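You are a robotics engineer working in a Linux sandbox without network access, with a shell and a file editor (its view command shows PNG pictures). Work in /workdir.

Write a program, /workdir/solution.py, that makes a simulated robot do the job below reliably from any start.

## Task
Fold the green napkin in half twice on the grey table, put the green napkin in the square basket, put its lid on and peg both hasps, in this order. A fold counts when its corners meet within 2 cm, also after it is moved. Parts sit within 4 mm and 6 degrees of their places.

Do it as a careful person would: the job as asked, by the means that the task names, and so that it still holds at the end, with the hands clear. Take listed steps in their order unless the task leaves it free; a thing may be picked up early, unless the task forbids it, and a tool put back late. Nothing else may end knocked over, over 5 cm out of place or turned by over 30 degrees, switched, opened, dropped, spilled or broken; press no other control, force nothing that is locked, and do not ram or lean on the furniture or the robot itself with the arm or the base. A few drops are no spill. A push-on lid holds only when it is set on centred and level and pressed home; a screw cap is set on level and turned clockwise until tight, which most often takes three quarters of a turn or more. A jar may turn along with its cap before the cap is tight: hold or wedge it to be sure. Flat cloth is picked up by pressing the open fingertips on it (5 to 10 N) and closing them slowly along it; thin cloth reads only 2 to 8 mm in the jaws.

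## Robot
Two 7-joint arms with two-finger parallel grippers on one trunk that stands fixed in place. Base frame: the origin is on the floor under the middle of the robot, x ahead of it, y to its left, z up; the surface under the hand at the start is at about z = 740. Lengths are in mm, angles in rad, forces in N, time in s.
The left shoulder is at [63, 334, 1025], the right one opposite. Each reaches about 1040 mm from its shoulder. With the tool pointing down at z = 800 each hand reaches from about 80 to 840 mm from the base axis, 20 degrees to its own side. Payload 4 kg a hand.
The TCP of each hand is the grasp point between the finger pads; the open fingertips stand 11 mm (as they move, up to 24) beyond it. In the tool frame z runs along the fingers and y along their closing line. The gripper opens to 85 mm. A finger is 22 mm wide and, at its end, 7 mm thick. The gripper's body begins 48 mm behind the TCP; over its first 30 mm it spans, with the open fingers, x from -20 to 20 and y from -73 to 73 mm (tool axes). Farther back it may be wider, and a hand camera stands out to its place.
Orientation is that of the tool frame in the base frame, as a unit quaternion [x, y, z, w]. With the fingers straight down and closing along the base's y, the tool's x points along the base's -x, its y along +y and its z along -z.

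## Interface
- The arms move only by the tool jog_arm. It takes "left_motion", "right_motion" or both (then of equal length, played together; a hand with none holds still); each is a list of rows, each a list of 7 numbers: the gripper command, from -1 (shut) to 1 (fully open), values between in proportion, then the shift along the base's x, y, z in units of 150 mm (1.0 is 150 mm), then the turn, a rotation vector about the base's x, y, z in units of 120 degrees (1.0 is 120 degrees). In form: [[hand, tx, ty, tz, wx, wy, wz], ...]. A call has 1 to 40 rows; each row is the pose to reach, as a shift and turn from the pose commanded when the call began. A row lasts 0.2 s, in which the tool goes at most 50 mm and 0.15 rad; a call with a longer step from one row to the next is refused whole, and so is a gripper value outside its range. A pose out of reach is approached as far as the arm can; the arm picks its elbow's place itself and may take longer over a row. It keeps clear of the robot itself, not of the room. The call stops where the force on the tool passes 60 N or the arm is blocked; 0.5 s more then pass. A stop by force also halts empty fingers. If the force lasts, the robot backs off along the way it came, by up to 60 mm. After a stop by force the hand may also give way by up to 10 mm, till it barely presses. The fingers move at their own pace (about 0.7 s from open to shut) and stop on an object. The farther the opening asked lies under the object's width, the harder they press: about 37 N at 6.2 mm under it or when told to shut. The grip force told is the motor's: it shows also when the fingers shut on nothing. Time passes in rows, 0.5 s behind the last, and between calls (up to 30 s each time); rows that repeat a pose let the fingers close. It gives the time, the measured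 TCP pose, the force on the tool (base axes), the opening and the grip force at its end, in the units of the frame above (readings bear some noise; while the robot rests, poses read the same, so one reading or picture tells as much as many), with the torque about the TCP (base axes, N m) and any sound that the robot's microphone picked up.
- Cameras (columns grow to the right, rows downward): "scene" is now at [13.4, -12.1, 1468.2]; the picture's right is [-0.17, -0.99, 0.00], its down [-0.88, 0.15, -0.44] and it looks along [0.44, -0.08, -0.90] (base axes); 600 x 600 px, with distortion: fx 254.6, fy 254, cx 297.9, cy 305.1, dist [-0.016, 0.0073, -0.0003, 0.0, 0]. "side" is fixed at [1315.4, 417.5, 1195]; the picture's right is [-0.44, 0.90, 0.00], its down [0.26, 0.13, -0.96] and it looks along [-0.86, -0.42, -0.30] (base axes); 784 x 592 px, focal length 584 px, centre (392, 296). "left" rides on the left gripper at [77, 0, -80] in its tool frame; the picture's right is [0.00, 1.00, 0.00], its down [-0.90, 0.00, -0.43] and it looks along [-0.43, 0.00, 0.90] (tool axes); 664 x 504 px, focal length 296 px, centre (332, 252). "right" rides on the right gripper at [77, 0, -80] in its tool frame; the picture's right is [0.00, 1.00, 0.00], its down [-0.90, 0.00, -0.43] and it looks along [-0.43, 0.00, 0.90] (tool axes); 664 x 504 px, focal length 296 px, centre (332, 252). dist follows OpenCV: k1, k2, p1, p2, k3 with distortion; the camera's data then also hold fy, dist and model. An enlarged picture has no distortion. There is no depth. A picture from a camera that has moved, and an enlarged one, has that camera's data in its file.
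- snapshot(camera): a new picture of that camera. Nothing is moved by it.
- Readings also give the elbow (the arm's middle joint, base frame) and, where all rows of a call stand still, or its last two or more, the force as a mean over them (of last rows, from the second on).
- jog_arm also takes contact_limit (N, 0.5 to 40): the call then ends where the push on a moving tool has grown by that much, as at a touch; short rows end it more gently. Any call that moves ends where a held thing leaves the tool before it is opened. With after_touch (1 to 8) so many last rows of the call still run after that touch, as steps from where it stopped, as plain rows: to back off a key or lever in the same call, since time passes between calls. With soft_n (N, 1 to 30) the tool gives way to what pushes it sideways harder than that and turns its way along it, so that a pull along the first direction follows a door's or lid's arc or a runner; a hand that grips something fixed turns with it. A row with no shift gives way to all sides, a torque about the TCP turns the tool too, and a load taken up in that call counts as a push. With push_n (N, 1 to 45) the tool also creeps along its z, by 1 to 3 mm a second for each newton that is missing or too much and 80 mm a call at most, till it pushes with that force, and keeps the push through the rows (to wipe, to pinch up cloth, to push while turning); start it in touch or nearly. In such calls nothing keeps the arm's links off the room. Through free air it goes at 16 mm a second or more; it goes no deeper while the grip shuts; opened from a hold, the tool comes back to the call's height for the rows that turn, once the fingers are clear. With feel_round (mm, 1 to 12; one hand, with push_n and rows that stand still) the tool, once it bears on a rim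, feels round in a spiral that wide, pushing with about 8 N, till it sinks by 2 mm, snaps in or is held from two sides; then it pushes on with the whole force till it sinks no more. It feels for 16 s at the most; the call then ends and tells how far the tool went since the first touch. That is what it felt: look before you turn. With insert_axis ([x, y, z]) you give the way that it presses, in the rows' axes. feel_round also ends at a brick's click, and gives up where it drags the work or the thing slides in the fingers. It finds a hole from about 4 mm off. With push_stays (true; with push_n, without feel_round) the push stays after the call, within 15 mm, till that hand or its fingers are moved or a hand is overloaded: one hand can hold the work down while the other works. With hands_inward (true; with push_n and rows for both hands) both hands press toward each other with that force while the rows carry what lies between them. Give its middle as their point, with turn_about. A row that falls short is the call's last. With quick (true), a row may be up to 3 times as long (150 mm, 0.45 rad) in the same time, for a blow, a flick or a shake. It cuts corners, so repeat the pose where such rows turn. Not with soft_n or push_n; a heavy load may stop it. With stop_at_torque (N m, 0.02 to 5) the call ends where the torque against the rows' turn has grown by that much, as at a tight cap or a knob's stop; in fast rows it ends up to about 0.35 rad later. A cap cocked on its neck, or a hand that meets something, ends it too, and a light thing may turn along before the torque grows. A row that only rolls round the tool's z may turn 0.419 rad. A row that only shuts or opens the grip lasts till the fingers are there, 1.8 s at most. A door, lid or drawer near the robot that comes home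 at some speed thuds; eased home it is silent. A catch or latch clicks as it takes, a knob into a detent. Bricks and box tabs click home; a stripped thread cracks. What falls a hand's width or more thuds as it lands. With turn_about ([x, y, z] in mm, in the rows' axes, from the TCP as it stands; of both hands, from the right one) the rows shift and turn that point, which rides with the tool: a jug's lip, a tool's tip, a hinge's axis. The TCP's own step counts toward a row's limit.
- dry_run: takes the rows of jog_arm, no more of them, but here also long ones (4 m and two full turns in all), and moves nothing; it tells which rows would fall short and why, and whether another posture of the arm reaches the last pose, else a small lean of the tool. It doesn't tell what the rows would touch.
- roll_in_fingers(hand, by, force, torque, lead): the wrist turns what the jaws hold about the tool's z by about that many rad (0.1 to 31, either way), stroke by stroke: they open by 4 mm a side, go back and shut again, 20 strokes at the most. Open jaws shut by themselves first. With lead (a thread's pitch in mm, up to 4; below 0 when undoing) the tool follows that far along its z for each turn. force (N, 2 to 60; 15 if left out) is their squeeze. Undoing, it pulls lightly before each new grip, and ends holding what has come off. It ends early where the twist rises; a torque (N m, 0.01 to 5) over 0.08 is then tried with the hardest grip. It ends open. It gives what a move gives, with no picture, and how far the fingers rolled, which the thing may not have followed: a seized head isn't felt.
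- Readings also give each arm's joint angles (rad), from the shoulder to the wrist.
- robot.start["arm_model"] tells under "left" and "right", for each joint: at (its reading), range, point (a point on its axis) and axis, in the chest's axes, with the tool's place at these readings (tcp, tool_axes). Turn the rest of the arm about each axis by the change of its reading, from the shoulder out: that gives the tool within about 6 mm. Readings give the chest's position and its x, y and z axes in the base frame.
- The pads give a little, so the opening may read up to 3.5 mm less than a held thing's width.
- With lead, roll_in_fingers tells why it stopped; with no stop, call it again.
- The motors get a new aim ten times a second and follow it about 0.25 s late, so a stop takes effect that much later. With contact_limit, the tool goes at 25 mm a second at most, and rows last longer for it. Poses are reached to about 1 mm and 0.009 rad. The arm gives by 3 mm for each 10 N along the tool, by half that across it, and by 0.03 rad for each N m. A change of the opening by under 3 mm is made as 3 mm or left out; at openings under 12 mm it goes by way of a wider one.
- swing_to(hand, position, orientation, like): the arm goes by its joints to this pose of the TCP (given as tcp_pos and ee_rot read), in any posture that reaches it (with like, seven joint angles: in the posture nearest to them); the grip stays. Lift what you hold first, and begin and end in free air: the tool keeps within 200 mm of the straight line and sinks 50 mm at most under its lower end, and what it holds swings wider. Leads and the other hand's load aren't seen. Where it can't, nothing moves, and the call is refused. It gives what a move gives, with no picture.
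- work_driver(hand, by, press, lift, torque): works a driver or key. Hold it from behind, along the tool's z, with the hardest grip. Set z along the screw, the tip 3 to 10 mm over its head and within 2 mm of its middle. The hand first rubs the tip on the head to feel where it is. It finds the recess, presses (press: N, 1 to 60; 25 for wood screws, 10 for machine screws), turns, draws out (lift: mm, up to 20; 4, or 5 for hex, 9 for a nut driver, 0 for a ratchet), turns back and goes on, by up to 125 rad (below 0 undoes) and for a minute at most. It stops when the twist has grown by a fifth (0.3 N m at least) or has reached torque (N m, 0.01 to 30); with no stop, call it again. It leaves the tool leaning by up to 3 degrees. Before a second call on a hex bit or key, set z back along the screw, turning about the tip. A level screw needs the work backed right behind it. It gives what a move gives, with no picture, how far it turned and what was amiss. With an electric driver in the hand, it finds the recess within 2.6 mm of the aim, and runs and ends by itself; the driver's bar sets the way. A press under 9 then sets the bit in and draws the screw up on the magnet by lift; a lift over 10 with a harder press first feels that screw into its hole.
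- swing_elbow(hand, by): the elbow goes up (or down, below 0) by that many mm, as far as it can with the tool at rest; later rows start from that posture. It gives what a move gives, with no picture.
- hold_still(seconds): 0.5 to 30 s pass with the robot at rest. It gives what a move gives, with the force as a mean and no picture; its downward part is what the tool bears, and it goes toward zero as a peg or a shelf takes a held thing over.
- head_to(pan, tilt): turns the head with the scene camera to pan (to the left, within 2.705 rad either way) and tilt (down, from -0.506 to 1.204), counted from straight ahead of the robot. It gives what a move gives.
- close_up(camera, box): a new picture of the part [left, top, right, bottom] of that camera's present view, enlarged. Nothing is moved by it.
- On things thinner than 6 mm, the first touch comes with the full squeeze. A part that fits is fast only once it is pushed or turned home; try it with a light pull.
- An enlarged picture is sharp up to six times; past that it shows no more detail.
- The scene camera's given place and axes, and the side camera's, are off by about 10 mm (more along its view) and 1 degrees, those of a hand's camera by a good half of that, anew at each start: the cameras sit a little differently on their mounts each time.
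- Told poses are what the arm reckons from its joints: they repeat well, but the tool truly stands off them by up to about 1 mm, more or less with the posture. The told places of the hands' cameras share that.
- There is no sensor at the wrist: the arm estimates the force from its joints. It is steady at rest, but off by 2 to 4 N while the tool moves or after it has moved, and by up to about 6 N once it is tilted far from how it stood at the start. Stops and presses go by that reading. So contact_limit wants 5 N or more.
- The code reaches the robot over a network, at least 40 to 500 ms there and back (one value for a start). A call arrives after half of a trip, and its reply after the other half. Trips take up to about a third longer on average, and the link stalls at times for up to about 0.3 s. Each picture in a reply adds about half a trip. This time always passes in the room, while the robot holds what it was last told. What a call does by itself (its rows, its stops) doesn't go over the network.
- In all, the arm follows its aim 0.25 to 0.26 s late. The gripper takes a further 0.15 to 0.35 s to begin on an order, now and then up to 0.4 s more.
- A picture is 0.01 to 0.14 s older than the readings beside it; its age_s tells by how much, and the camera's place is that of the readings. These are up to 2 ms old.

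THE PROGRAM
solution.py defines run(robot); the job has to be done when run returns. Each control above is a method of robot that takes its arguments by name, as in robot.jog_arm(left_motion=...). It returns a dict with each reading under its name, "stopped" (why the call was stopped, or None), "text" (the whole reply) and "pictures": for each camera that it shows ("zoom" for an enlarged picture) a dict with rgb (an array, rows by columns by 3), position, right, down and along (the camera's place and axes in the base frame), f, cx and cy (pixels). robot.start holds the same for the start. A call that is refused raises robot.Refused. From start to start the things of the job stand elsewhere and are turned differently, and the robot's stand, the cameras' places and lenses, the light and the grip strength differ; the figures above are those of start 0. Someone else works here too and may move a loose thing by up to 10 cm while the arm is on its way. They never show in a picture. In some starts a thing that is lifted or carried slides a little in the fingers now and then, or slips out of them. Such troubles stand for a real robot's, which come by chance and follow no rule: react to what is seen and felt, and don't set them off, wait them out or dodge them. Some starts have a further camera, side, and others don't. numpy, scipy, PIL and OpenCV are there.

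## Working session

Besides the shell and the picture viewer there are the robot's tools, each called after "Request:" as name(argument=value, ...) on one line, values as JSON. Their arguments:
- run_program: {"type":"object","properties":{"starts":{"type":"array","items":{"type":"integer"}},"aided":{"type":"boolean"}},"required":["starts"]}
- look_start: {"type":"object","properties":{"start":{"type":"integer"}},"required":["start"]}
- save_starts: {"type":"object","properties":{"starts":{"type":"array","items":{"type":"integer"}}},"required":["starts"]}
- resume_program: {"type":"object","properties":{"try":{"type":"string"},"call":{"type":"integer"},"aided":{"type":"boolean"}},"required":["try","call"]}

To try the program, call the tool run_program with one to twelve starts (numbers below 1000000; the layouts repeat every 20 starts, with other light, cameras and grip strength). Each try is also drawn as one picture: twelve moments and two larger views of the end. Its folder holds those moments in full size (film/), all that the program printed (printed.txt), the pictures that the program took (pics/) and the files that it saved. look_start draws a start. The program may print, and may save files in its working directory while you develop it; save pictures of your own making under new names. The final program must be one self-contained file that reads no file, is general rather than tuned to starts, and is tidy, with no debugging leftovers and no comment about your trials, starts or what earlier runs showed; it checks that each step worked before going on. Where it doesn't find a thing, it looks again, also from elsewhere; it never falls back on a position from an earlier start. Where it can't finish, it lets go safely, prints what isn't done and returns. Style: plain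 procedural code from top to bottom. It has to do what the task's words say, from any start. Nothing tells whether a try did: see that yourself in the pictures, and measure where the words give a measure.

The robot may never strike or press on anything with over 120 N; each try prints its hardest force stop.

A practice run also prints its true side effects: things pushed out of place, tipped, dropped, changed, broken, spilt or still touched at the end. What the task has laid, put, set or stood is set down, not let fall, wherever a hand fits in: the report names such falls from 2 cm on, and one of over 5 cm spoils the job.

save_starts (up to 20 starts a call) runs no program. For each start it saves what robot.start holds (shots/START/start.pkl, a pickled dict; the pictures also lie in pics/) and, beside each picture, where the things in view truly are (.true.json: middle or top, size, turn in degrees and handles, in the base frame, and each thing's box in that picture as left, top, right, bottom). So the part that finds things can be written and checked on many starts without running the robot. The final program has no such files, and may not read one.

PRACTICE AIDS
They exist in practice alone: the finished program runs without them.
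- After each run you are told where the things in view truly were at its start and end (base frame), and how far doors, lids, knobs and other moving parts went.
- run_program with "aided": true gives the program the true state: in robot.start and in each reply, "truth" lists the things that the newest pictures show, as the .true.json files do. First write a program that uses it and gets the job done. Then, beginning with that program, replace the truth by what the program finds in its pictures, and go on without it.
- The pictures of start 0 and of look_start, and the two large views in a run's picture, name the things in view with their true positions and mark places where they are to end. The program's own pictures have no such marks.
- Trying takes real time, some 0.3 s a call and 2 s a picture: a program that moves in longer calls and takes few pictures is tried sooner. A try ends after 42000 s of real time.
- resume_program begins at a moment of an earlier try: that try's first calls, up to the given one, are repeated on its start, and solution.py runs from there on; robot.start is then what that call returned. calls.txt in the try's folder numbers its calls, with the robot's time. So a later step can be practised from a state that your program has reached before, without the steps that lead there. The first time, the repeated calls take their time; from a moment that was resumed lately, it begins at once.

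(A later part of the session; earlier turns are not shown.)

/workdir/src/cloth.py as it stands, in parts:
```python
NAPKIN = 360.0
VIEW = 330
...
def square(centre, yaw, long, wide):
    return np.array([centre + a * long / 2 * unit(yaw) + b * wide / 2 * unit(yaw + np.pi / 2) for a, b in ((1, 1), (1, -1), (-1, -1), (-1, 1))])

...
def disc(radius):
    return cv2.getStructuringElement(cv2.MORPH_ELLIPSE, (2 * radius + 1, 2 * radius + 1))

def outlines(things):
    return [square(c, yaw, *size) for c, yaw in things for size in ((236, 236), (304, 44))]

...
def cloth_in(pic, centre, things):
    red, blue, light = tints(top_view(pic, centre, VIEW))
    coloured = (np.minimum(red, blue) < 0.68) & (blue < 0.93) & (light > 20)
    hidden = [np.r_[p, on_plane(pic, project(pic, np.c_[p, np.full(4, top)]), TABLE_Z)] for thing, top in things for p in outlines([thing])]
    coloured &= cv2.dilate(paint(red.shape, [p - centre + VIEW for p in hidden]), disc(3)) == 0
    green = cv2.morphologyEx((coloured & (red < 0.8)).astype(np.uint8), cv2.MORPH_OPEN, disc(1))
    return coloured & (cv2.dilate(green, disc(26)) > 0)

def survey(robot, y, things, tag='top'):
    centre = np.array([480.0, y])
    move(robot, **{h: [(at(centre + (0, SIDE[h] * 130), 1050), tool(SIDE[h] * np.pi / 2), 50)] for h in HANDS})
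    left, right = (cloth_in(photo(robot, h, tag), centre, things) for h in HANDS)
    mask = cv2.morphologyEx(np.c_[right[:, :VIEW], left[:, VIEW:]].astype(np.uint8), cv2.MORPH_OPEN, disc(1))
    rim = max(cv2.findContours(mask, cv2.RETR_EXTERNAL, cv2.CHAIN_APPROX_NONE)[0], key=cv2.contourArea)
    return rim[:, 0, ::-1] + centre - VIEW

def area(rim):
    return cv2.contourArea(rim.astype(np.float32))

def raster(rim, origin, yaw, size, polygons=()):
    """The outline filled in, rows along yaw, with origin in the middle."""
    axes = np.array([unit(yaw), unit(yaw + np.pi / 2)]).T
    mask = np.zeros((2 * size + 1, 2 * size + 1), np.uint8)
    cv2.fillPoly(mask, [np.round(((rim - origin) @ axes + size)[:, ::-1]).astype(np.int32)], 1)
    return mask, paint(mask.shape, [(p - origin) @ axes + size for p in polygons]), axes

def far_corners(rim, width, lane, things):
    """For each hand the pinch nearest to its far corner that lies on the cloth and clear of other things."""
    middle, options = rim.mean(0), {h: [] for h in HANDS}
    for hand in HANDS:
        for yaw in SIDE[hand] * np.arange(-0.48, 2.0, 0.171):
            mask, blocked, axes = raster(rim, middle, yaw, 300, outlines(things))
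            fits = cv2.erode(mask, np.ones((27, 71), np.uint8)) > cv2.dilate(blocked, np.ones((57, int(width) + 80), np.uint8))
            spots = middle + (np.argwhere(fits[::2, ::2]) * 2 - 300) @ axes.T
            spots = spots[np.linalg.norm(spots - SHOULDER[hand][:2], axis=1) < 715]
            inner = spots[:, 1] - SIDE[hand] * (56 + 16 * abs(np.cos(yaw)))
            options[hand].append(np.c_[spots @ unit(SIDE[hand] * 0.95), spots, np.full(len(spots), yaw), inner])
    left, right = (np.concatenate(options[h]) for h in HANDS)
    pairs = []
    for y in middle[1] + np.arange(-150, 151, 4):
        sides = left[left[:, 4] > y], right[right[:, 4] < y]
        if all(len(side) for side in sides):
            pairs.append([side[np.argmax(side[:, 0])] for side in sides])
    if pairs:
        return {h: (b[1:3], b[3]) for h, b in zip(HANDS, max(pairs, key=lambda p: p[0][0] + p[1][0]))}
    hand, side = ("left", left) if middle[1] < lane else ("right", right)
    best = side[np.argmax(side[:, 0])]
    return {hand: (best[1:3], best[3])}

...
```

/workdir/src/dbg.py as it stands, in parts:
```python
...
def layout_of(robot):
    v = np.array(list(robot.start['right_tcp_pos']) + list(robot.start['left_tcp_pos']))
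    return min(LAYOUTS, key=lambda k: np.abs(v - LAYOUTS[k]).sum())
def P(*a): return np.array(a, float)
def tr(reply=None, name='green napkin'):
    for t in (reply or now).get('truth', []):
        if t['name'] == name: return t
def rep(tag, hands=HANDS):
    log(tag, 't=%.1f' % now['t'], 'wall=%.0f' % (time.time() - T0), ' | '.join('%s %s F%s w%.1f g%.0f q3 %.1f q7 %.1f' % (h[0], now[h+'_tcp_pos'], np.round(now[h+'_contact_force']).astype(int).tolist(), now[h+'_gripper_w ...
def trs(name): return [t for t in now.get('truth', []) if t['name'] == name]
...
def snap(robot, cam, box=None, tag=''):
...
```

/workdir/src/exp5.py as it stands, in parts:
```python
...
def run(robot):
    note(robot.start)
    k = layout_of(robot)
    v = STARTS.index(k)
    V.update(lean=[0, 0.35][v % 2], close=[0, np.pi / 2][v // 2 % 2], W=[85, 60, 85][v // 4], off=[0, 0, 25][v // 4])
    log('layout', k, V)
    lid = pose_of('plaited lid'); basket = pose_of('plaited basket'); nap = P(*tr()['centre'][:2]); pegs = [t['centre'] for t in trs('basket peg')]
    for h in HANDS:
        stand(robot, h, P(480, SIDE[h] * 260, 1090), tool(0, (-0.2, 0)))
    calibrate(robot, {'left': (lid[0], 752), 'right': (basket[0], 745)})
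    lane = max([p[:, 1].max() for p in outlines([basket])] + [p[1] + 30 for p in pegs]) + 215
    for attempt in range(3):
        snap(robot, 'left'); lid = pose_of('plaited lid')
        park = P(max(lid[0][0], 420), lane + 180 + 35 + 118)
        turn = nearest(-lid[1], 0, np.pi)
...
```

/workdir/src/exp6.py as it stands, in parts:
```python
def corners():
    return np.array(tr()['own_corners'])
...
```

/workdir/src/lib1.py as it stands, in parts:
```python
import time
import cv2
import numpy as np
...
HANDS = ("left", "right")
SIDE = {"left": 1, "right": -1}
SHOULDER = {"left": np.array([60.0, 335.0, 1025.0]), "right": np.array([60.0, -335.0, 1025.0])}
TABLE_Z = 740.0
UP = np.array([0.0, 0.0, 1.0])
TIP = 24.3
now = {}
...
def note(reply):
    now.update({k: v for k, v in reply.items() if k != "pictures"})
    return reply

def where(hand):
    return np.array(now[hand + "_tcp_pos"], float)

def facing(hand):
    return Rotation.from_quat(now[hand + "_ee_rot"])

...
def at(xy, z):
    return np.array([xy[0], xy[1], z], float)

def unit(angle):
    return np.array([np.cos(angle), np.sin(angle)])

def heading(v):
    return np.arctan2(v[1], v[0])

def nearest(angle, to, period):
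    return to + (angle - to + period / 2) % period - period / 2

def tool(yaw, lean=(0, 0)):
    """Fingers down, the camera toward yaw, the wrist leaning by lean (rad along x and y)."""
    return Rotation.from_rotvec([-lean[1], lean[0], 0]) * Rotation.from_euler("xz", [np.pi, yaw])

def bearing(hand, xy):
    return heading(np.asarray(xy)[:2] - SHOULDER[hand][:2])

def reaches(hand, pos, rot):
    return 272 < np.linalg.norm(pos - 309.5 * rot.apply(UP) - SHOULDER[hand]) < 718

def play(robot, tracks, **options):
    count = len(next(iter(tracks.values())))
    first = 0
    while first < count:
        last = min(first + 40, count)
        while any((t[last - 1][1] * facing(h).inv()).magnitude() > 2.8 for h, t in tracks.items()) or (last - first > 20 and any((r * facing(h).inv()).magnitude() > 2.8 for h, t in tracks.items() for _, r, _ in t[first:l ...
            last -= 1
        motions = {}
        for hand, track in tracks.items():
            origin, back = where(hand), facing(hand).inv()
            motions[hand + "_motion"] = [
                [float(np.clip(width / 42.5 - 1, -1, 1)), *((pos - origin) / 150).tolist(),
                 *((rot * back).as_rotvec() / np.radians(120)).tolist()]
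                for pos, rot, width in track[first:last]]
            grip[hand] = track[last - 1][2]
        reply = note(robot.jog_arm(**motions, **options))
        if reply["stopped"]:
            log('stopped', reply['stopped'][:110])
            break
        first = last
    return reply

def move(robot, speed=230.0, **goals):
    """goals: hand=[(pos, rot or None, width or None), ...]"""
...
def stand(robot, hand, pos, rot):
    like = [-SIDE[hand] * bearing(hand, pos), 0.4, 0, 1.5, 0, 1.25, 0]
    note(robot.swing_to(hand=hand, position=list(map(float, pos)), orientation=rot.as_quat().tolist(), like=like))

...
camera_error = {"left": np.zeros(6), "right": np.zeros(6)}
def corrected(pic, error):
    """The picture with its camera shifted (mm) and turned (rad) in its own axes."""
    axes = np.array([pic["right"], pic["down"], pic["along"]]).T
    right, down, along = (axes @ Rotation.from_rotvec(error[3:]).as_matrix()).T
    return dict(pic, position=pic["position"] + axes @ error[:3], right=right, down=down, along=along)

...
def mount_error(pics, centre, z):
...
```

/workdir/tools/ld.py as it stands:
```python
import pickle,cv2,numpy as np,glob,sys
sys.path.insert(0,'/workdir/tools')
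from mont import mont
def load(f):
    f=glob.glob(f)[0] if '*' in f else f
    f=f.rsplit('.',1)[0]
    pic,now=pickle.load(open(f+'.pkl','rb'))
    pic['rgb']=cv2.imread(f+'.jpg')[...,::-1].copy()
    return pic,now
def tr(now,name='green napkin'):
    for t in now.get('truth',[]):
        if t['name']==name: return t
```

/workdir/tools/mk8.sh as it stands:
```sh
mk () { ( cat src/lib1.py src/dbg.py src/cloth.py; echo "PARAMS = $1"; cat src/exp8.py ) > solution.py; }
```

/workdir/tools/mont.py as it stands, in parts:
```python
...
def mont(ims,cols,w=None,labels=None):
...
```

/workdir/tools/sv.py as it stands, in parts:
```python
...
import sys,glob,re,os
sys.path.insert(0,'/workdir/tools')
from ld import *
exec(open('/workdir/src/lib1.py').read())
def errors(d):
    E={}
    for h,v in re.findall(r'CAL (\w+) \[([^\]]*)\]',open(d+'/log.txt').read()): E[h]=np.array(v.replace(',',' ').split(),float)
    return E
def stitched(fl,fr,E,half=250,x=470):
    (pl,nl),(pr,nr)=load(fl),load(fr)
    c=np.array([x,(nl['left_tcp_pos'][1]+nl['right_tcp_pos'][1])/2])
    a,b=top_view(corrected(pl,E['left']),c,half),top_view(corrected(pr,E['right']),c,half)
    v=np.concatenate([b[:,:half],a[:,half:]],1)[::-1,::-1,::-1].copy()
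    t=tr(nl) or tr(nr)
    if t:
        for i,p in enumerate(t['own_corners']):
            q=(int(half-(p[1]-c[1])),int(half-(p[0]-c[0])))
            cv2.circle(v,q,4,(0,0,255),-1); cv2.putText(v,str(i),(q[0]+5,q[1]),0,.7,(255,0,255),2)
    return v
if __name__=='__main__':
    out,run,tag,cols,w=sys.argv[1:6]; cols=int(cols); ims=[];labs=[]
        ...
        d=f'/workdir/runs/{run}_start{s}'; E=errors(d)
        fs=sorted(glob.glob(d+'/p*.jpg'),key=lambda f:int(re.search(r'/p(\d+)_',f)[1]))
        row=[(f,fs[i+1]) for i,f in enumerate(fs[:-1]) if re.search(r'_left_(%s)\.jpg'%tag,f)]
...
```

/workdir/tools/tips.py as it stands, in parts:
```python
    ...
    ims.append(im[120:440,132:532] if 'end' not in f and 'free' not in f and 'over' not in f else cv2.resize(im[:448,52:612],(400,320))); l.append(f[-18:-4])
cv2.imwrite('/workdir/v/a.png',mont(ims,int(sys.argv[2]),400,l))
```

```bash
cd /workdir; python3 - <<'E'
s=open('src/lib1.py').read()
s=s.replace('''        if reply["stopped"]:
            log('stopped', reply['stopped'][:110])
            break
        first = last''','''        if reply["stopped"]:
            log('stopped', reply['stopped'][:110])
            if not (regardless and "left the tool" in reply["stopped"]):
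                break
            last = first + int(re.search(r"row (\\d+)", reply["stopped"])[1])
        first = last''').replace("def play(robot, tracks, **options):","def play(robot, tracks, regardless=False, **options):").replace("import time\n","import re\nimport time\n")
open('src/lib2.py','w').write(s)
c=open('src/cloth.py').read()
head=c[:c.index("def far_corners")]
head=head.replace("NAPKIN = 360.0","NAPKIN = 358.0")
open('src/cloth2.py','w').write(head+'''def pose(hand, tip, yaw, lean=(0, 0)):
    """The pose with the shut fingertips at tip, leaning further only as far as the arm's reach needs."""
    away = tip[:2] - SHOULDER[hand][:2]
    away = away / np.linalg.norm(away) * (1 if np.linalg.norm(away) < 330 else -1)
    for extra in np.arange(0, 1.2, 0.03):
        rot = tool(yaw, lean + extra * away)
        if reaches(hand, tip - TIP * rot.apply(UP), rot):
            break
    return tip - TIP * rot.apply(UP), rot

def tip_of(hand):
    return where(hand) + TIP * facing(hand).apply(UP)

def hold_between(left, right, inward=()):
    """Two fingertip places as their middle, span and line (from right to left)."""
    return dict(middle=(left + right) / 2, span=np.linalg.norm(left - right), line=nearest(heading(left - right), np.pi / 2, 2 * np.pi), inward=inward)

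def pair(hold, z, lean=(0, 0), splay=0.03, width=None, **changes):
    hold = dict(hold, **changes)
    along = unit(hold["line"])
    return {h: pose(h, at(hold["middle"] + SIDE[h] * hold["span"] / 2 * along, z), hold["line"] + np.pi * ((h == "right") != (h in hold["inward"])), lean + SIDE[h] * splay * along) + (width,) for h in HANDS}

def carry(robot, poses, **options):
    return move(robot, regardless=True, **{h: [p[h] for p in poses] for h in HANDS}, **options)

def bring(robot, hold, z, middle, line, top):
    """Lifts the held cloth from z to top while it turns and goes to its new place."""
    steps = [dict(middle=hold["middle"] + s * (middle - hold["middle"]), line=hold["line"] + s * (line - hold["line"])) for s in (0.25, 0.5, 0.75, 1)]
    reply = carry(robot, [pair(hold, z + (top - z) * rise, **step) for step, rise in zip(steps, (0.4, 0.75, 1, 1))])
    hold.update(steps[-1])
    return reply

def stroke(robot, rows, **options):
    """Both hands alike: rows of a shift from where they stand and an opening."""
    return play(robot, {h: [(where(h) + shift, facing(h), width) for shift, width in rows] for h in HANDS}, regardless=True, **options)

def pinch(robot, hold, width, squeeze, plough=(0, 0), depth=0, splay=0.03):
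    """Presses the open fingertips on the cloth, gathers a ridge between them and takes hold of it."""
    shorter = 57.15 - np.sqrt(57.15 ** 2 - (width / 2 - 5) ** 2)
    if carry(robot, [pair(hold, 840, width=width), pair(hold, TABLE_Z + depth + 4 - shorter, width=width)])["stopped"]:
        return False
    widths = np.r_[[width] * 4, np.linspace(width, 14, int((width - 14) / 7) + 1)]
    stroke(robot, [(at(plough, 0) * (width - w) / 2, w) for w in widths], push_n=9); rep('gathered')
    hold["middle"] = hold["middle"] + np.array(plough) * (width - 14) / 2
    stroke(robot, [(8 * UP, 17)])
    if splay > 0.1: carry(robot, [pair(hold, TABLE_Z + 4, splay=splay)])
    stroke(robot, [(0 * UP, squeeze)])
    if max(map(gap, HANDS)) > 9:
        note(robot.hold_still(seconds=1))
    rep('PINCH')
    return min(map(gap, HANDS)) > 1.3

def let_go(robot):
    move(robot, **{h: [(at(where(h), TABLE_Z + TIP + 18), tool(heading(facing(h).apply([1, 0, 0])))), (None, None, 50), (None,), (at(where(h), 880),)] for h in HANDS})

def inside(rim, point):
    return cv2.pointPolygonTest(rim.astype(np.float32), tuple(map(float, point)), True)

def sides_of(rim, last_way, far_first=False):
    """Pairs of the outline's tips with the way out across them, the likeliest edge of the napkin first."""
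    tips = cv2.approxPolyDP(cv2.convexHull(rim.astype(np.float32)), 8, True)[:, 0]
    mask = raster(rim, rim.mean(0), 0, 340)[0]
    blunt = [max(0, cv2.getRectSubPix(mask, (91, 91), tuple(map(float, (t - rim.mean(0) + 340)[::-1])))[disc(45) > 0].mean() - 0.28) for t in tips]
    sides = []
    for i, j in zip(*np.triu_indices(len(tips), 1)):
        length = np.linalg.norm(tips[i] - tips[j])
        way = unit(heading(tips[i] - tips[j]) + np.pi / 2)
        way *= np.sign(way @ (tips[i] - rim.mean(0)))
        bulge = ((rim - tips[i]) @ way).max()
        dent = -min(0, *(inside(rim, p) for p in np.linspace(tips[i], tips[j], 12)))
        score = min(length, NAPKIN) - 1.2 * bulge - 0.6 * dent - 250 * (blunt[i] + blunt[j]) - 70 * (way @ last_way > 0.8) + DICE.normal(0, 8)
        if far_first: score = tips[i] @ unit(0.95 * np.sign(tips[i][1] - tips[j][1])) + tips[j] @ unit(-0.95 * np.sign(tips[i][1] - tips[j][1]))
        if 150 < length < NAPKIN + 25:
            sides.append((score, tips[i], tips[j], way))
    return [side[1:] for side in sorted(sides, key=lambda side: -side[0])]

def edge_hold(rim, last_way, things, near, far_first=False):
    """Where to pinch the two ends of an edge, on the cloth, within reach and clear of other things."""
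    for a, b, way in sides_of(rim, last_way, far_first):
        mask, blocked, axes = raster(rim, rim.mean(0), heading(a - b), 300, outlines(things))
        fits = cv2.erode(mask, np.ones((27, 75), np.uint8)) > cv2.dilate(blocked, np.ones((51, 125), np.uint8))
        spots = rim.mean(0) + (np.argwhere(fits) - 300) @ axes.T
        spots = spots[spots[:, 0] > near + 32]
        for ends in sorted([(a, b), (b, a)], key=lambda e: e[1][1] - e[0][1] + 0.6 * (e[1][0] - e[0][0]) * np.sign(way[1])):
            found = []
            for hand, tip in zip(HANDS, ends):
                far = np.linalg.norm(spots - SHOULDER[hand][:2], axis=1)
                close = spots[(far > 265) & (far < 712) & (np.linalg.norm(spots - tip, axis=1) < 105)]
                found += [close[np.argmin(np.linalg.norm(close - tip, axis=1))]] if len(close) else []
            if len(found) == 2:
                hold = hold_between(*found)
                hold["inward"] = [h for h, p in zip(HANDS, found) if np.pi / 2 + SIDE[h] * (hold["line"] - np.pi / 2 - bearing(h, p)) > 2.7]
                if hold["span"] > (190 if hold["inward"] else 130) and np.sin(hold["line"]) > -0.35:
                    return hold, np.sign(way @ unit(hold["line"] - np.pi / 2))
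    return None, 0

def spread(robot, hold, ahead, lane, near):
    """Lifts the napkin by an edge, pulls that taut and draws it out flat on the table."""
    log('HOLD', {k: np.round(v, 2).tolist() if k != 'inward' else v for k, v in hold.items()}, ahead)
    if not pinch(robot, hold, 50, 0):
        return let_go(robot)
    start, end = (max(270, near - 40), 690) if ahead > 0 else (780, max(near + 65, 335))
    hold["span"] -= 4
    carry(robot, [pair(hold, 800)])
    bring(robot, hold, 800, np.array([start, lane]), np.pi / 2, 1100); rep('up')
    carry(robot, [pair(hold, 1100, span=345)], contact_limit=5); rep('stretch')
    hold["span"] = np.linalg.norm(tip_of("left") - tip_of("right")) - 5; log('span %.0f' % hold['span'])
    snap(robot, 'scene', tag='taut')
    path = ((start + ahead * 60, 1062), (start + ahead * 140, 1015), (end, 770), (end, 760), (end - ahead * 18, 745))
    carry(robot, [pair(hold, z, middle=np.array([x, lane])) for x, z in path], speed=200); rep('laid')
    rows = [(0, 0)] * 3 + [(w / 2, w) for w in (14, 23, 32, 41, 50)] + [(37, 50), (48, 50)]
    stroke(robot, [(np.array([ahead * x, 0, 0]), w) for x, w in rows], push_n=6)
    stroke(robot, [(25 * UP, 50), (60 * UP, 50)])

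def edge_line(rim, a, b):
    """A point and the direction of the rim's straight edge that runs from near a to near b."""
    along = (b - a) / np.linalg.norm(b - a)
    d = rim - a
    near = rim[(d @ along > 25) & ((rim - b) @ along < -25) & (np.abs(d @ [-along[1], along[0]]) < 25)]
    if len(near) < 20:
        return a, along
    vx, vy, x, y = cv2.fitLine(near.astype(np.float32), cv2.DIST_HUBER, 1, 0.01, 0.01).ravel()
    return np.array([x, y]), np.array([vx, vy])

def crossing(a, b):
    return a[0] + a[1] * np.linalg.solve(np.c_[a[1], -b[1]], b[0] - a[0])[0]

def corners_of(rim):
    """The corners of the four-sided outline: far left, far right, near right, near left."""
    centre, size, angle = cv2.minAreaRect(rim.astype(np.float32))
    yaw = nearest(np.radians(angle), 0, np.pi / 2)
    box = square(np.array(centre), yaw, *(size if abs(np.cos(yaw - np.radians(angle))) > 0.5 else size[::-1]))
    edges = [edge_line(rim, box[i - 1], box[i]) for i in range(4)]
    return np.array([crossing(edges[i], edges[(i + 1) % 4]) for i in range(4)])

def misfit(rim, long, wide):
    """How far the outline is from a rectangle of this size: in its sides' lengths, along them and at its corners."""
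    c = corners_of(rim)
    sizes = np.linalg.norm(c - np.roll(c, 1, 0), axis=1) - (long, wide, long, wide)
    stray = max(abs(inside(rim, p)) for i in range(4) for p in np.linspace(c[i - 1], c[i], 21)[3:-3])
    ears = [-inside(rim, p) for p in c]
    log('MISFIT', sizes.round(), 'stray %.1f' % stray, 'ears', np.round(ears), 'area %.3f' % (area(rim) / long / wide), c.round().tolist())
    return np.abs(sizes).max(), stray, max(ears)

def middle_hold(corners, insets, inward=()):
    left, right = (corners[0] + corners[3]) / 2, (corners[1] + corners[2]) / 2
    along = unit(heading(left - right))
    return hold_between(left - insets[0] * along, right + insets[1] * along, inward)

def set_free(robot, hold):
    back = {h: where(h) - 45 * facing(h).apply(UP) for h in HANDS}
    move(robot, speed=120, **{h: [(None, None, 22), (None,), (back[h],), (back[h] + 45 * UP, tool(heading(facing(h).apply([1, 0, 0]))))] for h in HANDS})

def fold(robot, hold, end, line, run, tag):
    """Pinches the fold's line at both ends, lifts till the halves hang together and draws them out on the table."""
    if not pinch(robot, hold, 52, V['squeeze'], splay=V['pre']):
        return let_go(robot)
    see(robot, tag + 'shut')
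    way = unit(line + np.pi / 2)
    carry(robot, [pair(hold, 840)]); see(robot, tag + 'half')
    bring(robot, hold, 840, end - run * way, line, 930)
    hold['span'] += 3
    if V['rock']: carry(robot, [pair(hold, 930, splay=V['rock']), pair(hold, 930)])
    see(robot, tag + 'hang')
    path = ((run - 25, 878, 0), (run - 100, 868, 0.1), (100, 825, 0.27), (0, 753, 0.45))
    carry(robot, [pair(hold, z, lean * way, middle=end - back * way) for back, z, lean in path], speed=200); see(robot, tag + 'laid')
    set_free(robot, hold)
    return True

def stow(robot, corners, basket):
    """Takes the folded napkin by its crease and lays it out on the basket's floor."""
    along = unit(heading(corners[3] - corners[2]))
    inward = np.array([along[1], -along[0]])
    hold = hold_between(corners[3] - 26 * along + 24 * inward, corners[2] + 28 * along + 24 * inward)
    if not pinch(robot, hold, 74, V['squeeze2'], plough=inward, depth=4, splay=V['pre']):
        return let_go(robot)
    see(robot, 'Tshut')
    carry(robot, [pair(hold, 850, middle=hold["middle"] + 40 * inward), pair(hold, 955, middle=hold["middle"] + 90 * inward)])
    hold["middle"] = hold["middle"] + 90 * inward
    if V['rock']: carry(robot, [pair(hold, 955, splay=V['rock']), pair(hold, 955)])
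    see(robot, 'Thang')
    yaw = nearest(basket[1], 0, np.pi / 2)
    bring(robot, hold, 955, basket[0] + 40 * unit(yaw), yaw + np.pi / 2, 955)
    carry(robot, [pair(hold, 895, middle=basket[0] + 92 * unit(yaw))]); see(robot, 'Tover')
    path = ((88, 865, 0), (45, 853, 0.05), (-10, 815, 0.1), (-62, 758, 0.15))
    carry(robot, [pair(hold, z, -lean * unit(yaw), middle=basket[0] + x * unit(yaw)) for x, z, lean in path], speed=150); see(robot, 'Tlaid')
    set_free(robot, hold)
    return True
''')
E
cat > src/exp10.py <<'E'
V = {}
DICE = np.random.default_rng(1)
def corners_log(tag):
    t = tr()
    if not t: return log('##', tag, 'unseen')
    c = np.array(t['own_corners']); d = np.linalg.norm(c[:, None] - c, axis=2)
    log('##', tag, 't=%.0f' % now['t'], c.astype(int).tolist(), 'open', t['lies_open'], 'top', t['top_z'], 'dist', np.sort(d[np.triu_indices(4, 1)]).round().astype(int).tolist())
def see(robot, tag):
    rep(tag); snap(robot, 'right' if tag[0] != '1' else 'left', tag=tag); corners_log(tag)
def calibrate(robot, targets):
    pics = {h: [] for h in HANDS}
    for d, z, yaw in [((-70, 0), 1050, 0), ((0, 70), 980, -1.2), ((30, 0), 920, 0), ((0, -70), 980, 1.3)]:
        move(robot, **{h: [(at(targets[h][0] + np.array(d) * (1, SIDE[h]), z), tool(yaw * SIDE[h]))] for h in HANDS})
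        for h in HANDS: pics[h].append(snap(robot, h, tag='cal'))
    for h in HANDS:
        camera_error[h], good, total = mount_error(pics[h], *targets[h]); log('CAL', h, camera_error[h].round(3), good, total)
def pose_of(name):
    t = tr(name=name); return P(*t['centre'][:2]), np.radians(t['yaw'] + 90)
def run(robot):
    note(robot.start)
    k = layout_of(robot)
    v = STARTS.index(k)
    V.update(far=v % 2, **[dict(squeeze=3.3, squeeze2=4, pre=0.03, rock=0.35), dict(squeeze=3.3, squeeze2=0, pre=0.2, rock=0)][v // 2 % 2])
    log('layout', k, V)
    lid = pose_of('plaited lid'); basket = pose_of('plaited basket'); nap = P(*tr()['centre'][:2]); pegs = [t['centre'] for t in trs('basket peg')]
    near = tr(name='grey table')['top'][0] - 345
    for h in HANDS:
        stand(robot, h, P(480, SIDE[h] * 260, 1090), tool(0, (-0.2, 0)))
    calibrate(robot, {'left': (lid[0], 752), 'right': (basket[0], 745)})
    lane = max([p[:, 1].max() for p in outlines([basket])] + [p[1] + 30 for p in pegs]) + 215
    for attempt in range(3):
        snap(robot, 'left'); lid = pose_of('plaited lid')
        park = P(max(lid[0][0], 420), lane + 180 + 35 + 118)
        turn = nearest(-lid[1], 0, np.pi)
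        if np.linalg.norm(lid[0] - park) < 10 and abs(turn) < 0.1: break
        move(robot, left=[(at(lid[0], 860), tool(-turn / 2 + 0.3), 60)]); snap(robot, 'left', tag='knob'); lid = pose_of('plaited lid')
        move(robot, left=[(at(lid[0], 830),), (at(lid[0], 781),), (None, None, 0)])
        move(robot, left=[(at(lid[0], 795),), (at(park, 795),), (None, tool(turn / 2 + 0.3)), (at(park, 782),)]); rep('lid down', ['left'])
        move(robot, left=[(None, None, 60), (at(where('left'), 900),)])
    snap(robot, 'right'); basket = pose_of('plaited basket')
    things = [(lid, 752), (basket, 800)]
    y, ahead = nap[1], 0
    for it in range(9):
        rim = survey(robot, y, things); corners_log('survey %d' % it)
        size, stray, ear = misfit(rim, NAPKIN, NAPKIN)
        if size < 12 and stray < 8 and ear < 25: break
        if now['t'] > LIMIT: return
        hold, ahead = edge_hold(rim, P(ahead, 0), [lid, basket], near, V['far'] and it == 0)
        if not hold: log('NO HOLD'); continue
        spread(robot, hold, ahead, lane, near)
        y = lane
    else: return
    x = max(near + 45, 330) + 160
    if not fold(robot, middle_hold(corners_of(rim), (19, 19), ['right']), P(x, lane + 125), 0, 280, '1'): return
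    rim = survey(robot, lane + 40, things, 'fold1'); corners_log('FOLD1'); misfit(rim, NAPKIN, NAPKIN / 2)
    if not fold(robot, middle_hold(corners_of(rim), (24, 29)), P(max(near + 70, 390), lane), np.pi / 2, 290, '2'): return
    rim = survey(robot, lane, things, 'fold2'); corners_log('FOLD2'); misfit(rim, NAPKIN / 2, NAPKIN / 2)
    if not stow(robot, corners_of(rim), basket): return
    move(robot, left=[(P(480, lane + 100, 1000), tool(1.2))], right=[(at(basket[0], 950), tool(0))])
    snap(robot, 'right', tag='end'); corners_log('END')
STARTS = [0, 1, 3, 4, 6, 8, 9, 10, 12, 13, 16, 19]
LIMIT = 185
E
cat src/lib2.py src/dbg.py src/cloth2.py src/exp10.py > solution.py
cat > tools/t_hold.py <<'E'
import sys,os,re,glob
sys.path.insert(0,'/workdir/tools'); os.chdir('/tmp')
from ld import *
from sv import errors, stitched
exec(open('/workdir/solution.py').read())
log=lambda *a:None
def rim_of(fl,fr,E,things):
    (pl,nl),(pr,nr)=load(fl),load(fr)
    centre=np.array([480,(nl['left_tcp_pos'][1]+nr['right_tcp_pos'][1])/2])
    left,right=cloth_in(corrected(pl,E['left']),centre,things),cloth_in(corrected(pr,E['right']),centre,things)
    mask = cv2.morphologyEx(np.c_[right[:, :VIEW], left[:, VIEW:]].astype(np.uint8), cv2.MORPH_OPEN, disc(1))
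    rim = max(cv2.findContours(mask, cv2.RETR_EXTERNAL, cv2.CHAIN_APPROX_NONE)[0], key=cv2.contourArea)
    return rim[:, 0, ::-1] + centre - VIEW, centre, nl, nr
if __name__=='__main__':
  ims=[];labs=[]
  for s in sys.argv[2:]:
    d=f'/workdir/runs/{sys.argv[1]}_start{s}'; E=errors(d)
    fs=sorted(glob.glob(d+'/p*.jpg'),key=lambda f:int(re.search(r'/p(\d+)_',f)[1]))
    row=[(f,fs[i+1]) for i,f in enumerate(fs[:-1]) if '_left_top' in f][:4]
    for it,(f,g) in enumerate(row):
        nl,nr=load(f)[1],load(g)[1]
        th=[]
        for n,name,z in ((nl,'plaited lid',752),(nr,'plaited basket',800)):
            t=tr(n,name)
            if t: th.append(((np.array(t['centre'][:2]),np.radians(t['yaw']+90)),z))
        rim,c,_,_=rim_of(f,g,E,th); t0=time.time()
        hold,ahead=edge_hold(rim,np.array([-1.*(it>0),0]),[t[0] for t in th],280,it==0 and int(s)%2)
        v=stitched(f,g,E)
        px=lambda p:(int(250-(p[1]-c[1])),int(250-(p[0]-470)))
        if hold:
            for h,col in (('left',(255,0,0)),('right',(0,0,255))):
                p=hold['middle']+SIDE[h]*hold['span']/2*unit(hold['line'])
                cv2.polylines(v,[np.array([px(q) for q in square(p,hold['line'],22,64)])],True,col,3)
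        ims.append(v); labs.append('%s %s %s %.2fs'%(s,ahead,hold and hold['inward'],time.time()-t0))
  cv2.imwrite('/workdir/v/a.png',mont(ims,8,240,labs))
E
sed -i 's/^def tr(reply=None, name=.green napkin.):/def tr(reply=None, name="green napkin"):/' src/dbg.py; python3 tools/t_hold.py 007 1 3 4 6 8 10 12 13
```

```text
(no output)
```

View /workdir/v/a.png

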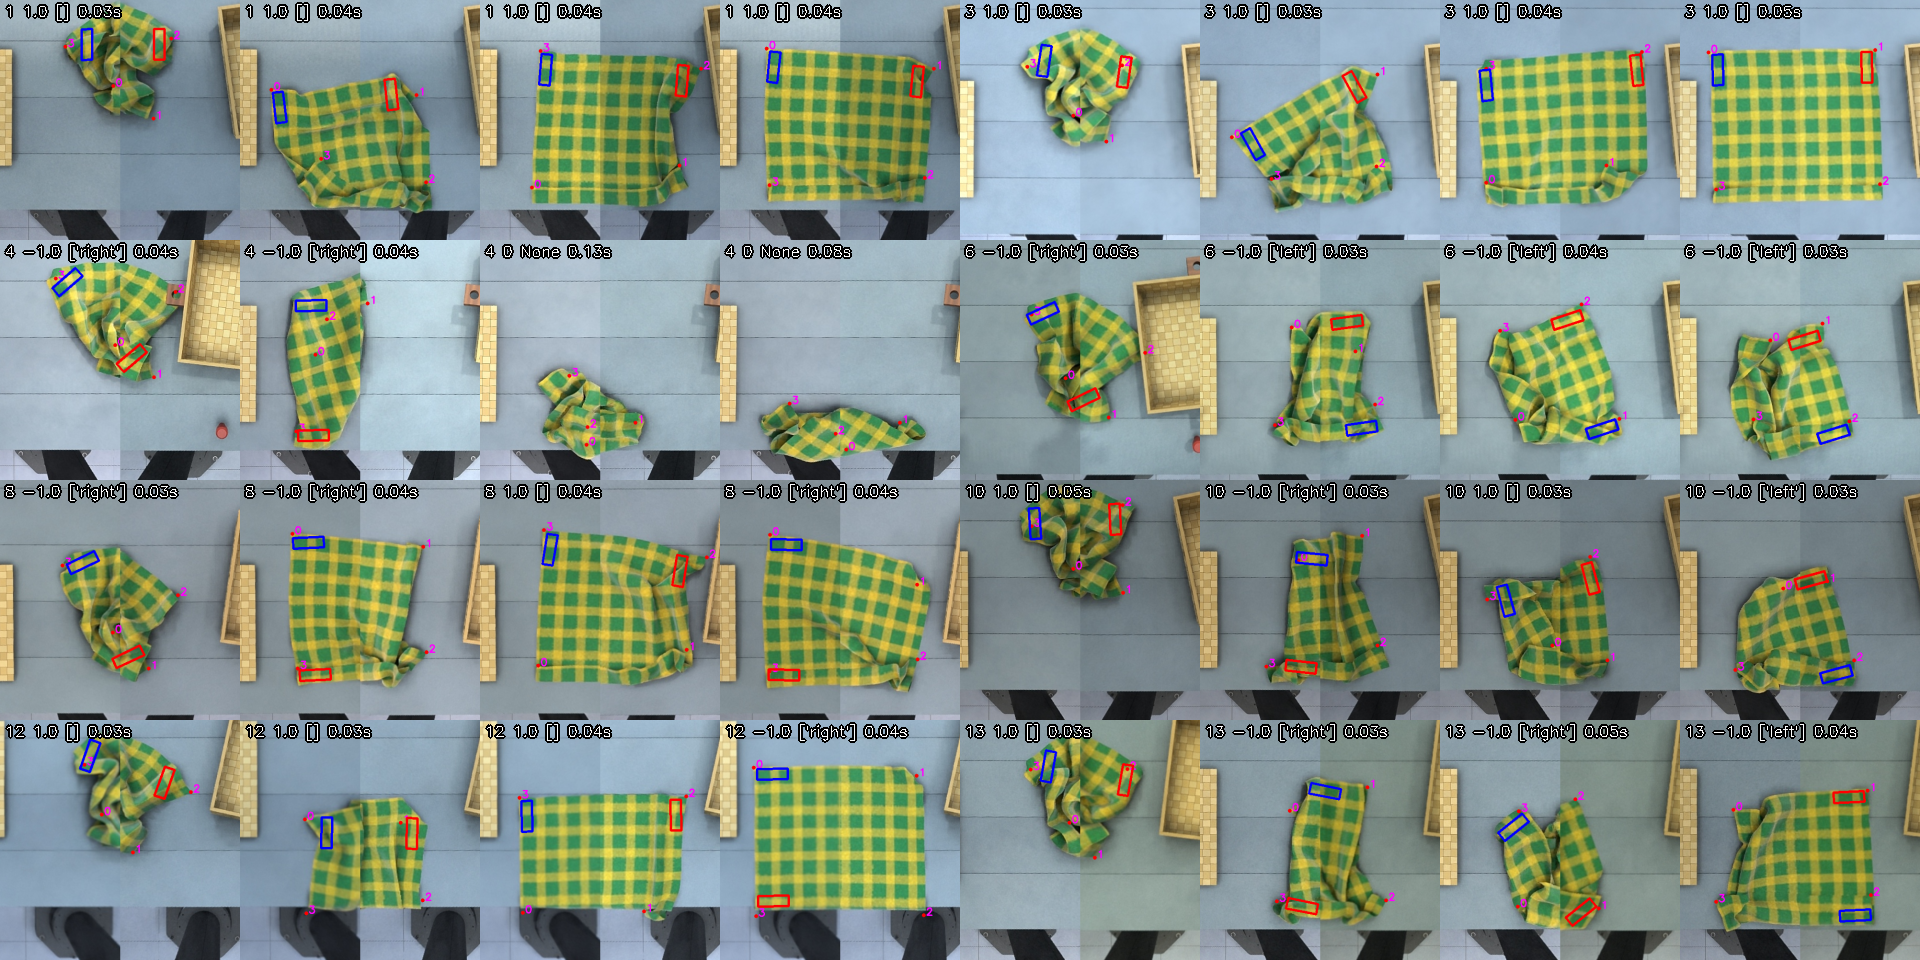

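```bash
cd /workdir; python3 - <<'E'
s=open('src/cloth2.py').read()
s=s.replace('''line=nearest(heading(left - right), np.pi / 2, 2 * np.pi), inward=inward)''','''line=nearest(heading(left - right), np.pi / 2, 2 * np.pi), inward=inward, hands=HANDS)''')
s=s.replace('''+ (width,) for h in HANDS}''','''+ (width,) for h in hold["hands"]}''')
s=s.replace('''**{h: [p[h] for p in poses] for h in HANDS}''','''**{h: [p[h] for p in poses] for h in poses[0]}''')
s=s.replace('def stroke(robot, rows,','def stroke(robot, hold, rows,').replace('stroke(robot, [','stroke(robot, hold, [').replace('for shift, width in rows] for h in HANDS}','for shift, width in rows] for h in hold["hands"]}')
s=s.replace('map(gap, HANDS)','map(gap, hold["hands"])')
s=s.replace('def let_go(robot):','def let_go(robot, hold):').replace('let_go(robot)','let_go(robot, hold)').replace('(at(where(h), 880),)] for h in HANDS})','(at(where(h), 880),)] for h in hold["hands"]})')
i,j=s.index('def sides_of'),s.index('def spread')
s=s[:i]+'''def sides_of(rim, last_way):
    """Pairs of the outline's tips with the way out across them, the likeliest edge of the napkin first."""
    tips = cv2.approxPolyDP(cv2.convexHull(rim.astype(np.float32)), 8, True)[:, 0]
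    sides = []
    for i, j in zip(*np.triu_indices(len(tips), 1)):
        a, b = sorted((tips[i], tips[j]), key=lambda p: -p[1])
        length = np.linalg.norm(a - b)
        way = unit(heading(a - b) + np.pi / 2)
        way *= np.sign(way @ (a - rim.mean(0)))
        bulge = ((rim - a) @ way).max()
        dent = -min(0, *(inside(rim, p) for p in np.linspace(a, b, 12)))
        crooked = [np.mean([abs(inside(rim, tip - s * way)) for s in (25, 50, 75, 100, 125)]) for tip in (a, b)]
        score = min(length, NAPKIN - 20) - 1.2 * bulge - 0.6 * dent - 1.5 * np.minimum(crooked, 25).sum() + DICE.normal(0, 6)
        score = a @ unit(0.95) + b @ unit(-0.95) if last_way is None else score - 70 * (way @ last_way > 0.8)
        if 150 < length < NAPKIN + 25:
            sides.append((score, a, b, way, max(crooked) + bulge < 14))
    return [side[1:] for side in sorted(sides, key=lambda side: -side[0])]

def pinch_spots(rim, line, footprint, things, near):
    """For each hand the places that it reaches with both fingers on the cloth and clear of other things."""
    mask, blocked, axes = raster(rim, rim.mean(0), line, 300, outlines(things))
    fits = cv2.erode(mask, np.ones(footprint, np.uint8)) > cv2.dilate(blocked, np.ones((51, 125), np.uint8))
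    spots = rim.mean(0) + (np.argwhere(fits) - 300) @ axes.T
    return {h: spots[(spots[:, 0] > near + 32) & (np.abs(np.linalg.norm(spots - SHOULDER[h][:2], axis=1) - 488) < 224)] for h in HANDS}

def closest(points, to):
    return points[np.argmin(np.linalg.norm(points - to, axis=1))] if len(points) else np.full(2, np.inf)

def edge_hold(rim, last_way, things, near):
    """Where to pinch the two ends of an edge, and whether that edge will face ahead or back."""
    for a, b, way, clean in sides_of(rim, last_way):
        spots = pinch_spots(rim, heading(a - b), (27, 75) if clean else V['foot'], things, near)
        for tips in sorted([(a, b), (b, a)], key=lambda t: (t[1] - t[0]) @ (0.6 * np.sign(way[1]), 1)):
            found = [closest(spots[h], tip) for h, tip in zip(HANDS, tips)]
            if np.linalg.norm(np.subtract(found, tips), axis=1).max() < 105:
                hold = hold_between(*found)
                hold["inward"] = [h for h, p in zip(HANDS, found) if np.pi / 2 + SIDE[h] * (hold["line"] - np.pi / 2 - bearing(h, p)) > 2.7]
                if hold["span"] > (190 if hold["inward"] else 130) and np.sin(hold["line"]) > -0.35:
                    return hold, np.sign(way @ unit(hold["line"] - np.pi / 2))
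    return None, 0

def tip_hold(rim, things, near):
    """Where one hand can pinch an outlying tip of the cloth."""
    spots = pinch_spots(rim, np.pi / 2, (17, 65), things, near)
    way = unit(DICE.uniform(-np.pi, np.pi))
    for hand in HANDS[::1 if rim.mean(0)[1] + 100 * way[1] > 0 else -1]:
        if len(spots[hand]):
            spot = spots[hand][np.argmax(spots[hand] @ way)]
            return dict(middle=spot, span=0, line=np.pi / 2, inward=(), hands=(hand,)), np.sign(way[0])
    return None, 0

'''+s[j:]
s=s.replace('''    if not pinch(robot, hold, 50, 0):''','''    for idle in set(HANDS) - set(hold["hands"]):
        move(robot, **{idle: [(np.array([480, lane + SIDE[idle] * 350, 1050]),)]})
    if not pinch(robot, hold, 50, 0):''')
s=s.replace('''    hold["span"] -= 4
''','''    hold["span"] *= 0.98
''')
s=s.replace('''    carry(robot, [pair(hold, 1100, span=345)], contact_limit=5); rep('stretch')
    hold["span"] = np.linalg.norm(tip_of("left") - tip_of("right")) - 5; log('span %.0f' % hold['span'])
''','''    if hold["hands"] == HANDS:
        carry(robot, [pair(hold, 1100, span=345)], contact_limit=5); rep('stretch')
        hold["span"] = np.linalg.norm(tip_of("left") - tip_of("right")) - 5; log('span %.0f' % hold['span'])
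''')
s=s.replace("if k != 'inward' else v","if k not in ('inward', 'hands') else v")
open('src/cloth2.py','w').write(s)
s=open('src/exp10.py').read()
s=s.replace("V.update(far=v % 2,","V.update(foot=[(17, 65), (23, 71)][v % 2],")
s=s.replace("""edge_hold(rim, P(ahead, 0), [lid, basket], near, V['far'] and it == 0)
""","""edge_hold(rim, P(ahead, 0) if it else None, [lid, basket], near)
        if not hold: hold, ahead = tip_hold(rim, [lid, basket], near)
""")
open('src/exp10.py','w').write(s)
s=open('tools/t_hold.py').read()
s=s.replace("edge_hold(rim,np.array([-1.*(it>0),0]),[t[0] for t in th],280,it==0 and int(s)%2)","edge_hold(rim,np.array([-1.,0]) if it else None,[t[0] for t in th],250)\n        if not hold: hold,ahead=tip_hold(rim,[t[0] for t in th],250)").replace("log=lambda *a:None","log=lambda *a:None\nV['foot']=(17,65)")
open('tools/t_hold.py','w').write(s)
E
cat src/lib2.py src/dbg.py src/cloth2.py src/exp10.py > solution.py; python3 tools/t_hold.py 007 1 3 4 6 8 10 12 13
cat > tools/fake.py <<'E'
"""A kinematic stand-in for the robot: checks rows, reach and plain errors."""
import numpy as np, pickle
from scipy.spatial.transform import Rotation as R
class Refused(Exception): pass
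class Fake:
    Refused=Refused
    def __init__(s,k,truth=None):
        s.start=pickle.load(open(f'/workdir/shots/{k}/start.pkl','rb')); s.st={k:v for k,v in s.start.items()}; s.st['stopped']=None
        if truth: s.st['truth']=s.start['truth']=truth
        s.bad=[]
    def out(s): return dict(s.st)
    def jog_arm(s,**kw):
        n=[len(kw[k]) for k in kw if k.endswith('_motion')]; assert len(set(n))==1 and 1<=n[0]<=40,n
        for h,sg in (('left',1),('right',-1)):
            m=kw.get(h+'_motion')
            if not m: continue
            p0=np.array(s.st[h+'_tcp_pos'],float); r0=R.from_quat(s.st[h+'_ee_rot']); p,r=p0,r0
            for row in m:
                q=p0+150*np.array(row[1:4]); t=R.from_rotvec(np.radians(120)*np.array(row[4:]))*r0
                assert np.linalg.norm(q-p)<=50 and (t*r.inv()).magnitude()<=0.15,(h,np.linalg.norm(q-p),(t*r.inv()).magnitude())
                p,r=q,t; S=np.array([60,335*sg,1025]); d=np.linalg.norm(p-309.5*r.apply([0,0,1])-S)
                x=r.apply([1,0,0]); dy=(np.arctan2(x[1],x[0])-np.arctan2(*(p-S)[1::-1])+np.pi)%(2*np.pi)-np.pi
                if not 250<d<732 or (abs(dy)>2.8 and s.st['t']>3): s.bad.append((h,round(s.st['t'],1),p.round().tolist(),round(d),round(dy,2)))
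            s.st[h+'_tcp_pos']=p.round(1).tolist(); s.st[h+'_ee_rot']=r.as_quat().tolist(); s.st[h+'_gripper_width']=max(2.3,(m[-1][0]+1)*42.5)
        s.st['t']+=0.2*n[0]+0.7
        return s.out()
    def swing_to(s,hand,position,orientation,like=None):
        s.st[hand+'_tcp_pos']=position; s.st[hand+'_ee_rot']=orientation; s.st['t']+=3; return s.out()
    def hold_still(s,seconds): s.st['t']+=seconds; return s.out()
    def snapshot(s,camera): return s.out()
E
cat > tools/t_fake.py <<'E'
import sys,os,json; sys.path.insert(0,'/workdir/tools'); os.chdir('/tmp')
from fake import *
exec(open('/workdir/solution.py').read())
snap=lambda *a,**k:None
for k in STARTS+[5]:
    T=json.load(open(f'/workdir/shots/{k}/pics/000_scene.true.json'))['things']
    r=Fake(k,T); note(r.start); V.update(foot=(17,65),squeeze=3.3,squeeze2=4,pre=0.2,rock=0.35)
    basket=pose_of('plaited basket'); near = tr(name='grey table')['top'][0] - 345
    lane = max([p[:, 1].max() for p in outlines([basket])]) + 215
    def rimof(c,y,a,b):
        q=square(c,y,a,b); return np.concatenate([np.linspace(q[i-1],q[i],200) for i in range(4)])
    def home(): move(r, **{h: [(at(P(480,lane) + (0, SIDE[h] * 130), 1050), tool(SIDE[h] * np.pi / 2), 50)] for h in HANDS})
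    for h in HANDS: stand(r,h,P(480, SIDE[h] * 260, 1090), tool(0, (-0.2, 0)))
    for w in (0,1,2,3):
        home(); rim=rimof(P(max(near+210,490),lane),0.05,358,358)
        hold,ahead=edge_hold(rim,unit(w*np.pi/2),[basket],near); spread(r,hold,ahead,lane,near)
    home(); hold,ahead=tip_hold(rim,[basket],near); spread(r,hold,ahead,lane,near)
    home(); t0=r.st['t']; x = max(near + 45, 330) + 160
    fold(r, middle_hold(corners_of(rim), (19, 19), ['right']), P(x, lane + 125), 0, 280, '1'); home(); t1=r.st['t']
    fold(r, middle_hold(corners_of(rimof(P(x,lane+60),0,358,179)), (24, 29)), P(max(near + 70, 390), lane), np.pi / 2, 290, '2'); home(); t2=r.st['t']
    stow(r,corners_of(rimof(P(max(near + 70, 390)+65,lane),0,179,179)),basket)
    print(k,round(t0),round(t1),round(t2),round(r.st['t']),len(r.bad),r.bad[::max(1,len(r.bad)//3)])
E
python3 tools/t_fake.py
```

```text
0 128 155 176 196 2 [('left', 194.2, [464.0, -286.0, 849.0], 736, np.float64(2.79)), ('left', 194.2, [464.0, -286.0, 871.0], 757, np.float64(2.79))]
1 139 166 191 211 19 [('left', 179.7, [445.0, 142.0, 817.0], 237, np.float64(1.89)), ('left', 179.7, [387.0, 147.0, 769.0], 203, np.float64(1.75)), ('left', 184.2, [326.0, 166.0, 770.0], 107, np.float64(1.72)), ('left', 184.2, [326.0, 166.0, 789.0], 218, np.float64(1.72))]
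3 134 161 186 206 20 [('right', 155.8, [326.0, 222.0, 816.0], 733, np.float64(-1.12)), ('left', 174.6, [397.0, 141.0, 777.0], 177, np.float64(1.78)), ('left', 179.1, [327.0, 161.0, 767.0], 133, np.float64(1.73)), ('left', 179.1, [327.0, 161.0, 786.0], 186, np.float64(1.72))]
4 133 160 184 205 20 [('left', 173.2, [445.0, 162.0, 817.0], 227, np.float64(1.85)), ('left', 173.2, [387.0, 167.0, 769.0], 200, np.float64(1.73)), ('left', 177.7, [325.0, 184.0, 770.0], 103, np.float64(1.7)), ('left', 177.7, [325.0, 184.0, 789.0], 209, np.float64(1.7))]
6 134 161 182 202 4 [('right', 127.9, [709.0, 30.0, 769.0], 742, np.float64(-2.08)), ('right', 127.9, [720.0, 30.0, 769.0], 752, np.float64(-2.08)), ('right', 130.6, [720.0, 30.0, 794.0], 754, np.float64(-2.08)), ('right', 130.6, [720.0, 30.0, 829.0], 758, np.float64(-2.08))]
8 128 155 176 196 0 []
9 134 161 182 202 0 []
10 128 155 176 196 3 [('left', 124.7, [720.0, 30.0, 829.0], 732, np.float64(2.0)), ('left', 194.4, [479.0, -276.0, 849.0], 735, np.float64(2.74)), ('left', 194.4, [479.0, -276.0, 871.0], 757, np.float64(2.75))]
12 133 160 184 205 19 [('right', 105.7, [720.0, -22.0, 829.0], 735, np.float64(-2.01)), ('left', 173.0, [408.0, 218.0, 770.0], 196, np.float64(1.66)), ('left', 177.3, [343.0, 231.0, 770.0], 95, np.float64(1.63)), ('left', 177.3, [343.0, 231.0, 790.0], 236, np.float64(1.64))]
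13 134 161 182 203 2 [('right', 155.6, [331.0, 215.0, 815.0], 736, np.float64(-1.11)), ('left', 200.7, [520.0, -214.0, 871.0], 733, np.float64(2.32))]
16 134 161 185 206 19 [('left', 174.6, [445.0, 202.0, 817.0], 210, np.float64(1.78)), ('left', 174.6, [386.0, 206.0, 769.0], 198, np.float64(1.68)), ('left', 179.1, [324.0, 220.0, 770.0], 89, np.float64(1.65)), ('left', 179.1, [324.0, 220.0, 791.0], 222, np.float64(1.66))]
19 129 156 180 202 24 [('right', 169.3, [445.0, -166.0, 817.0], 226, np.float64(-1.85)), ('right', 173.8, [325.0, -187.0, 757.0], 236, np.float64(-1.71)), ('right', 173.8, [325.0, -187.0, 782.0], 137, np.float64(-1.69))]
5 133 160 180 201 4 [('right', 129.2, [720.0, -29.0, 829.0], 733, np.float64(-2.01)), ('left', 199.3, [537.0, -291.0, 839.0], 734, np.float64(2.38)), ('left', 199.3, [537.0, -291.0, 854.0], 768, np.float64(2.38)), ('left', 199.3, [537.0, -291.0, 869.0], 802, np.float64(2.38))]
```

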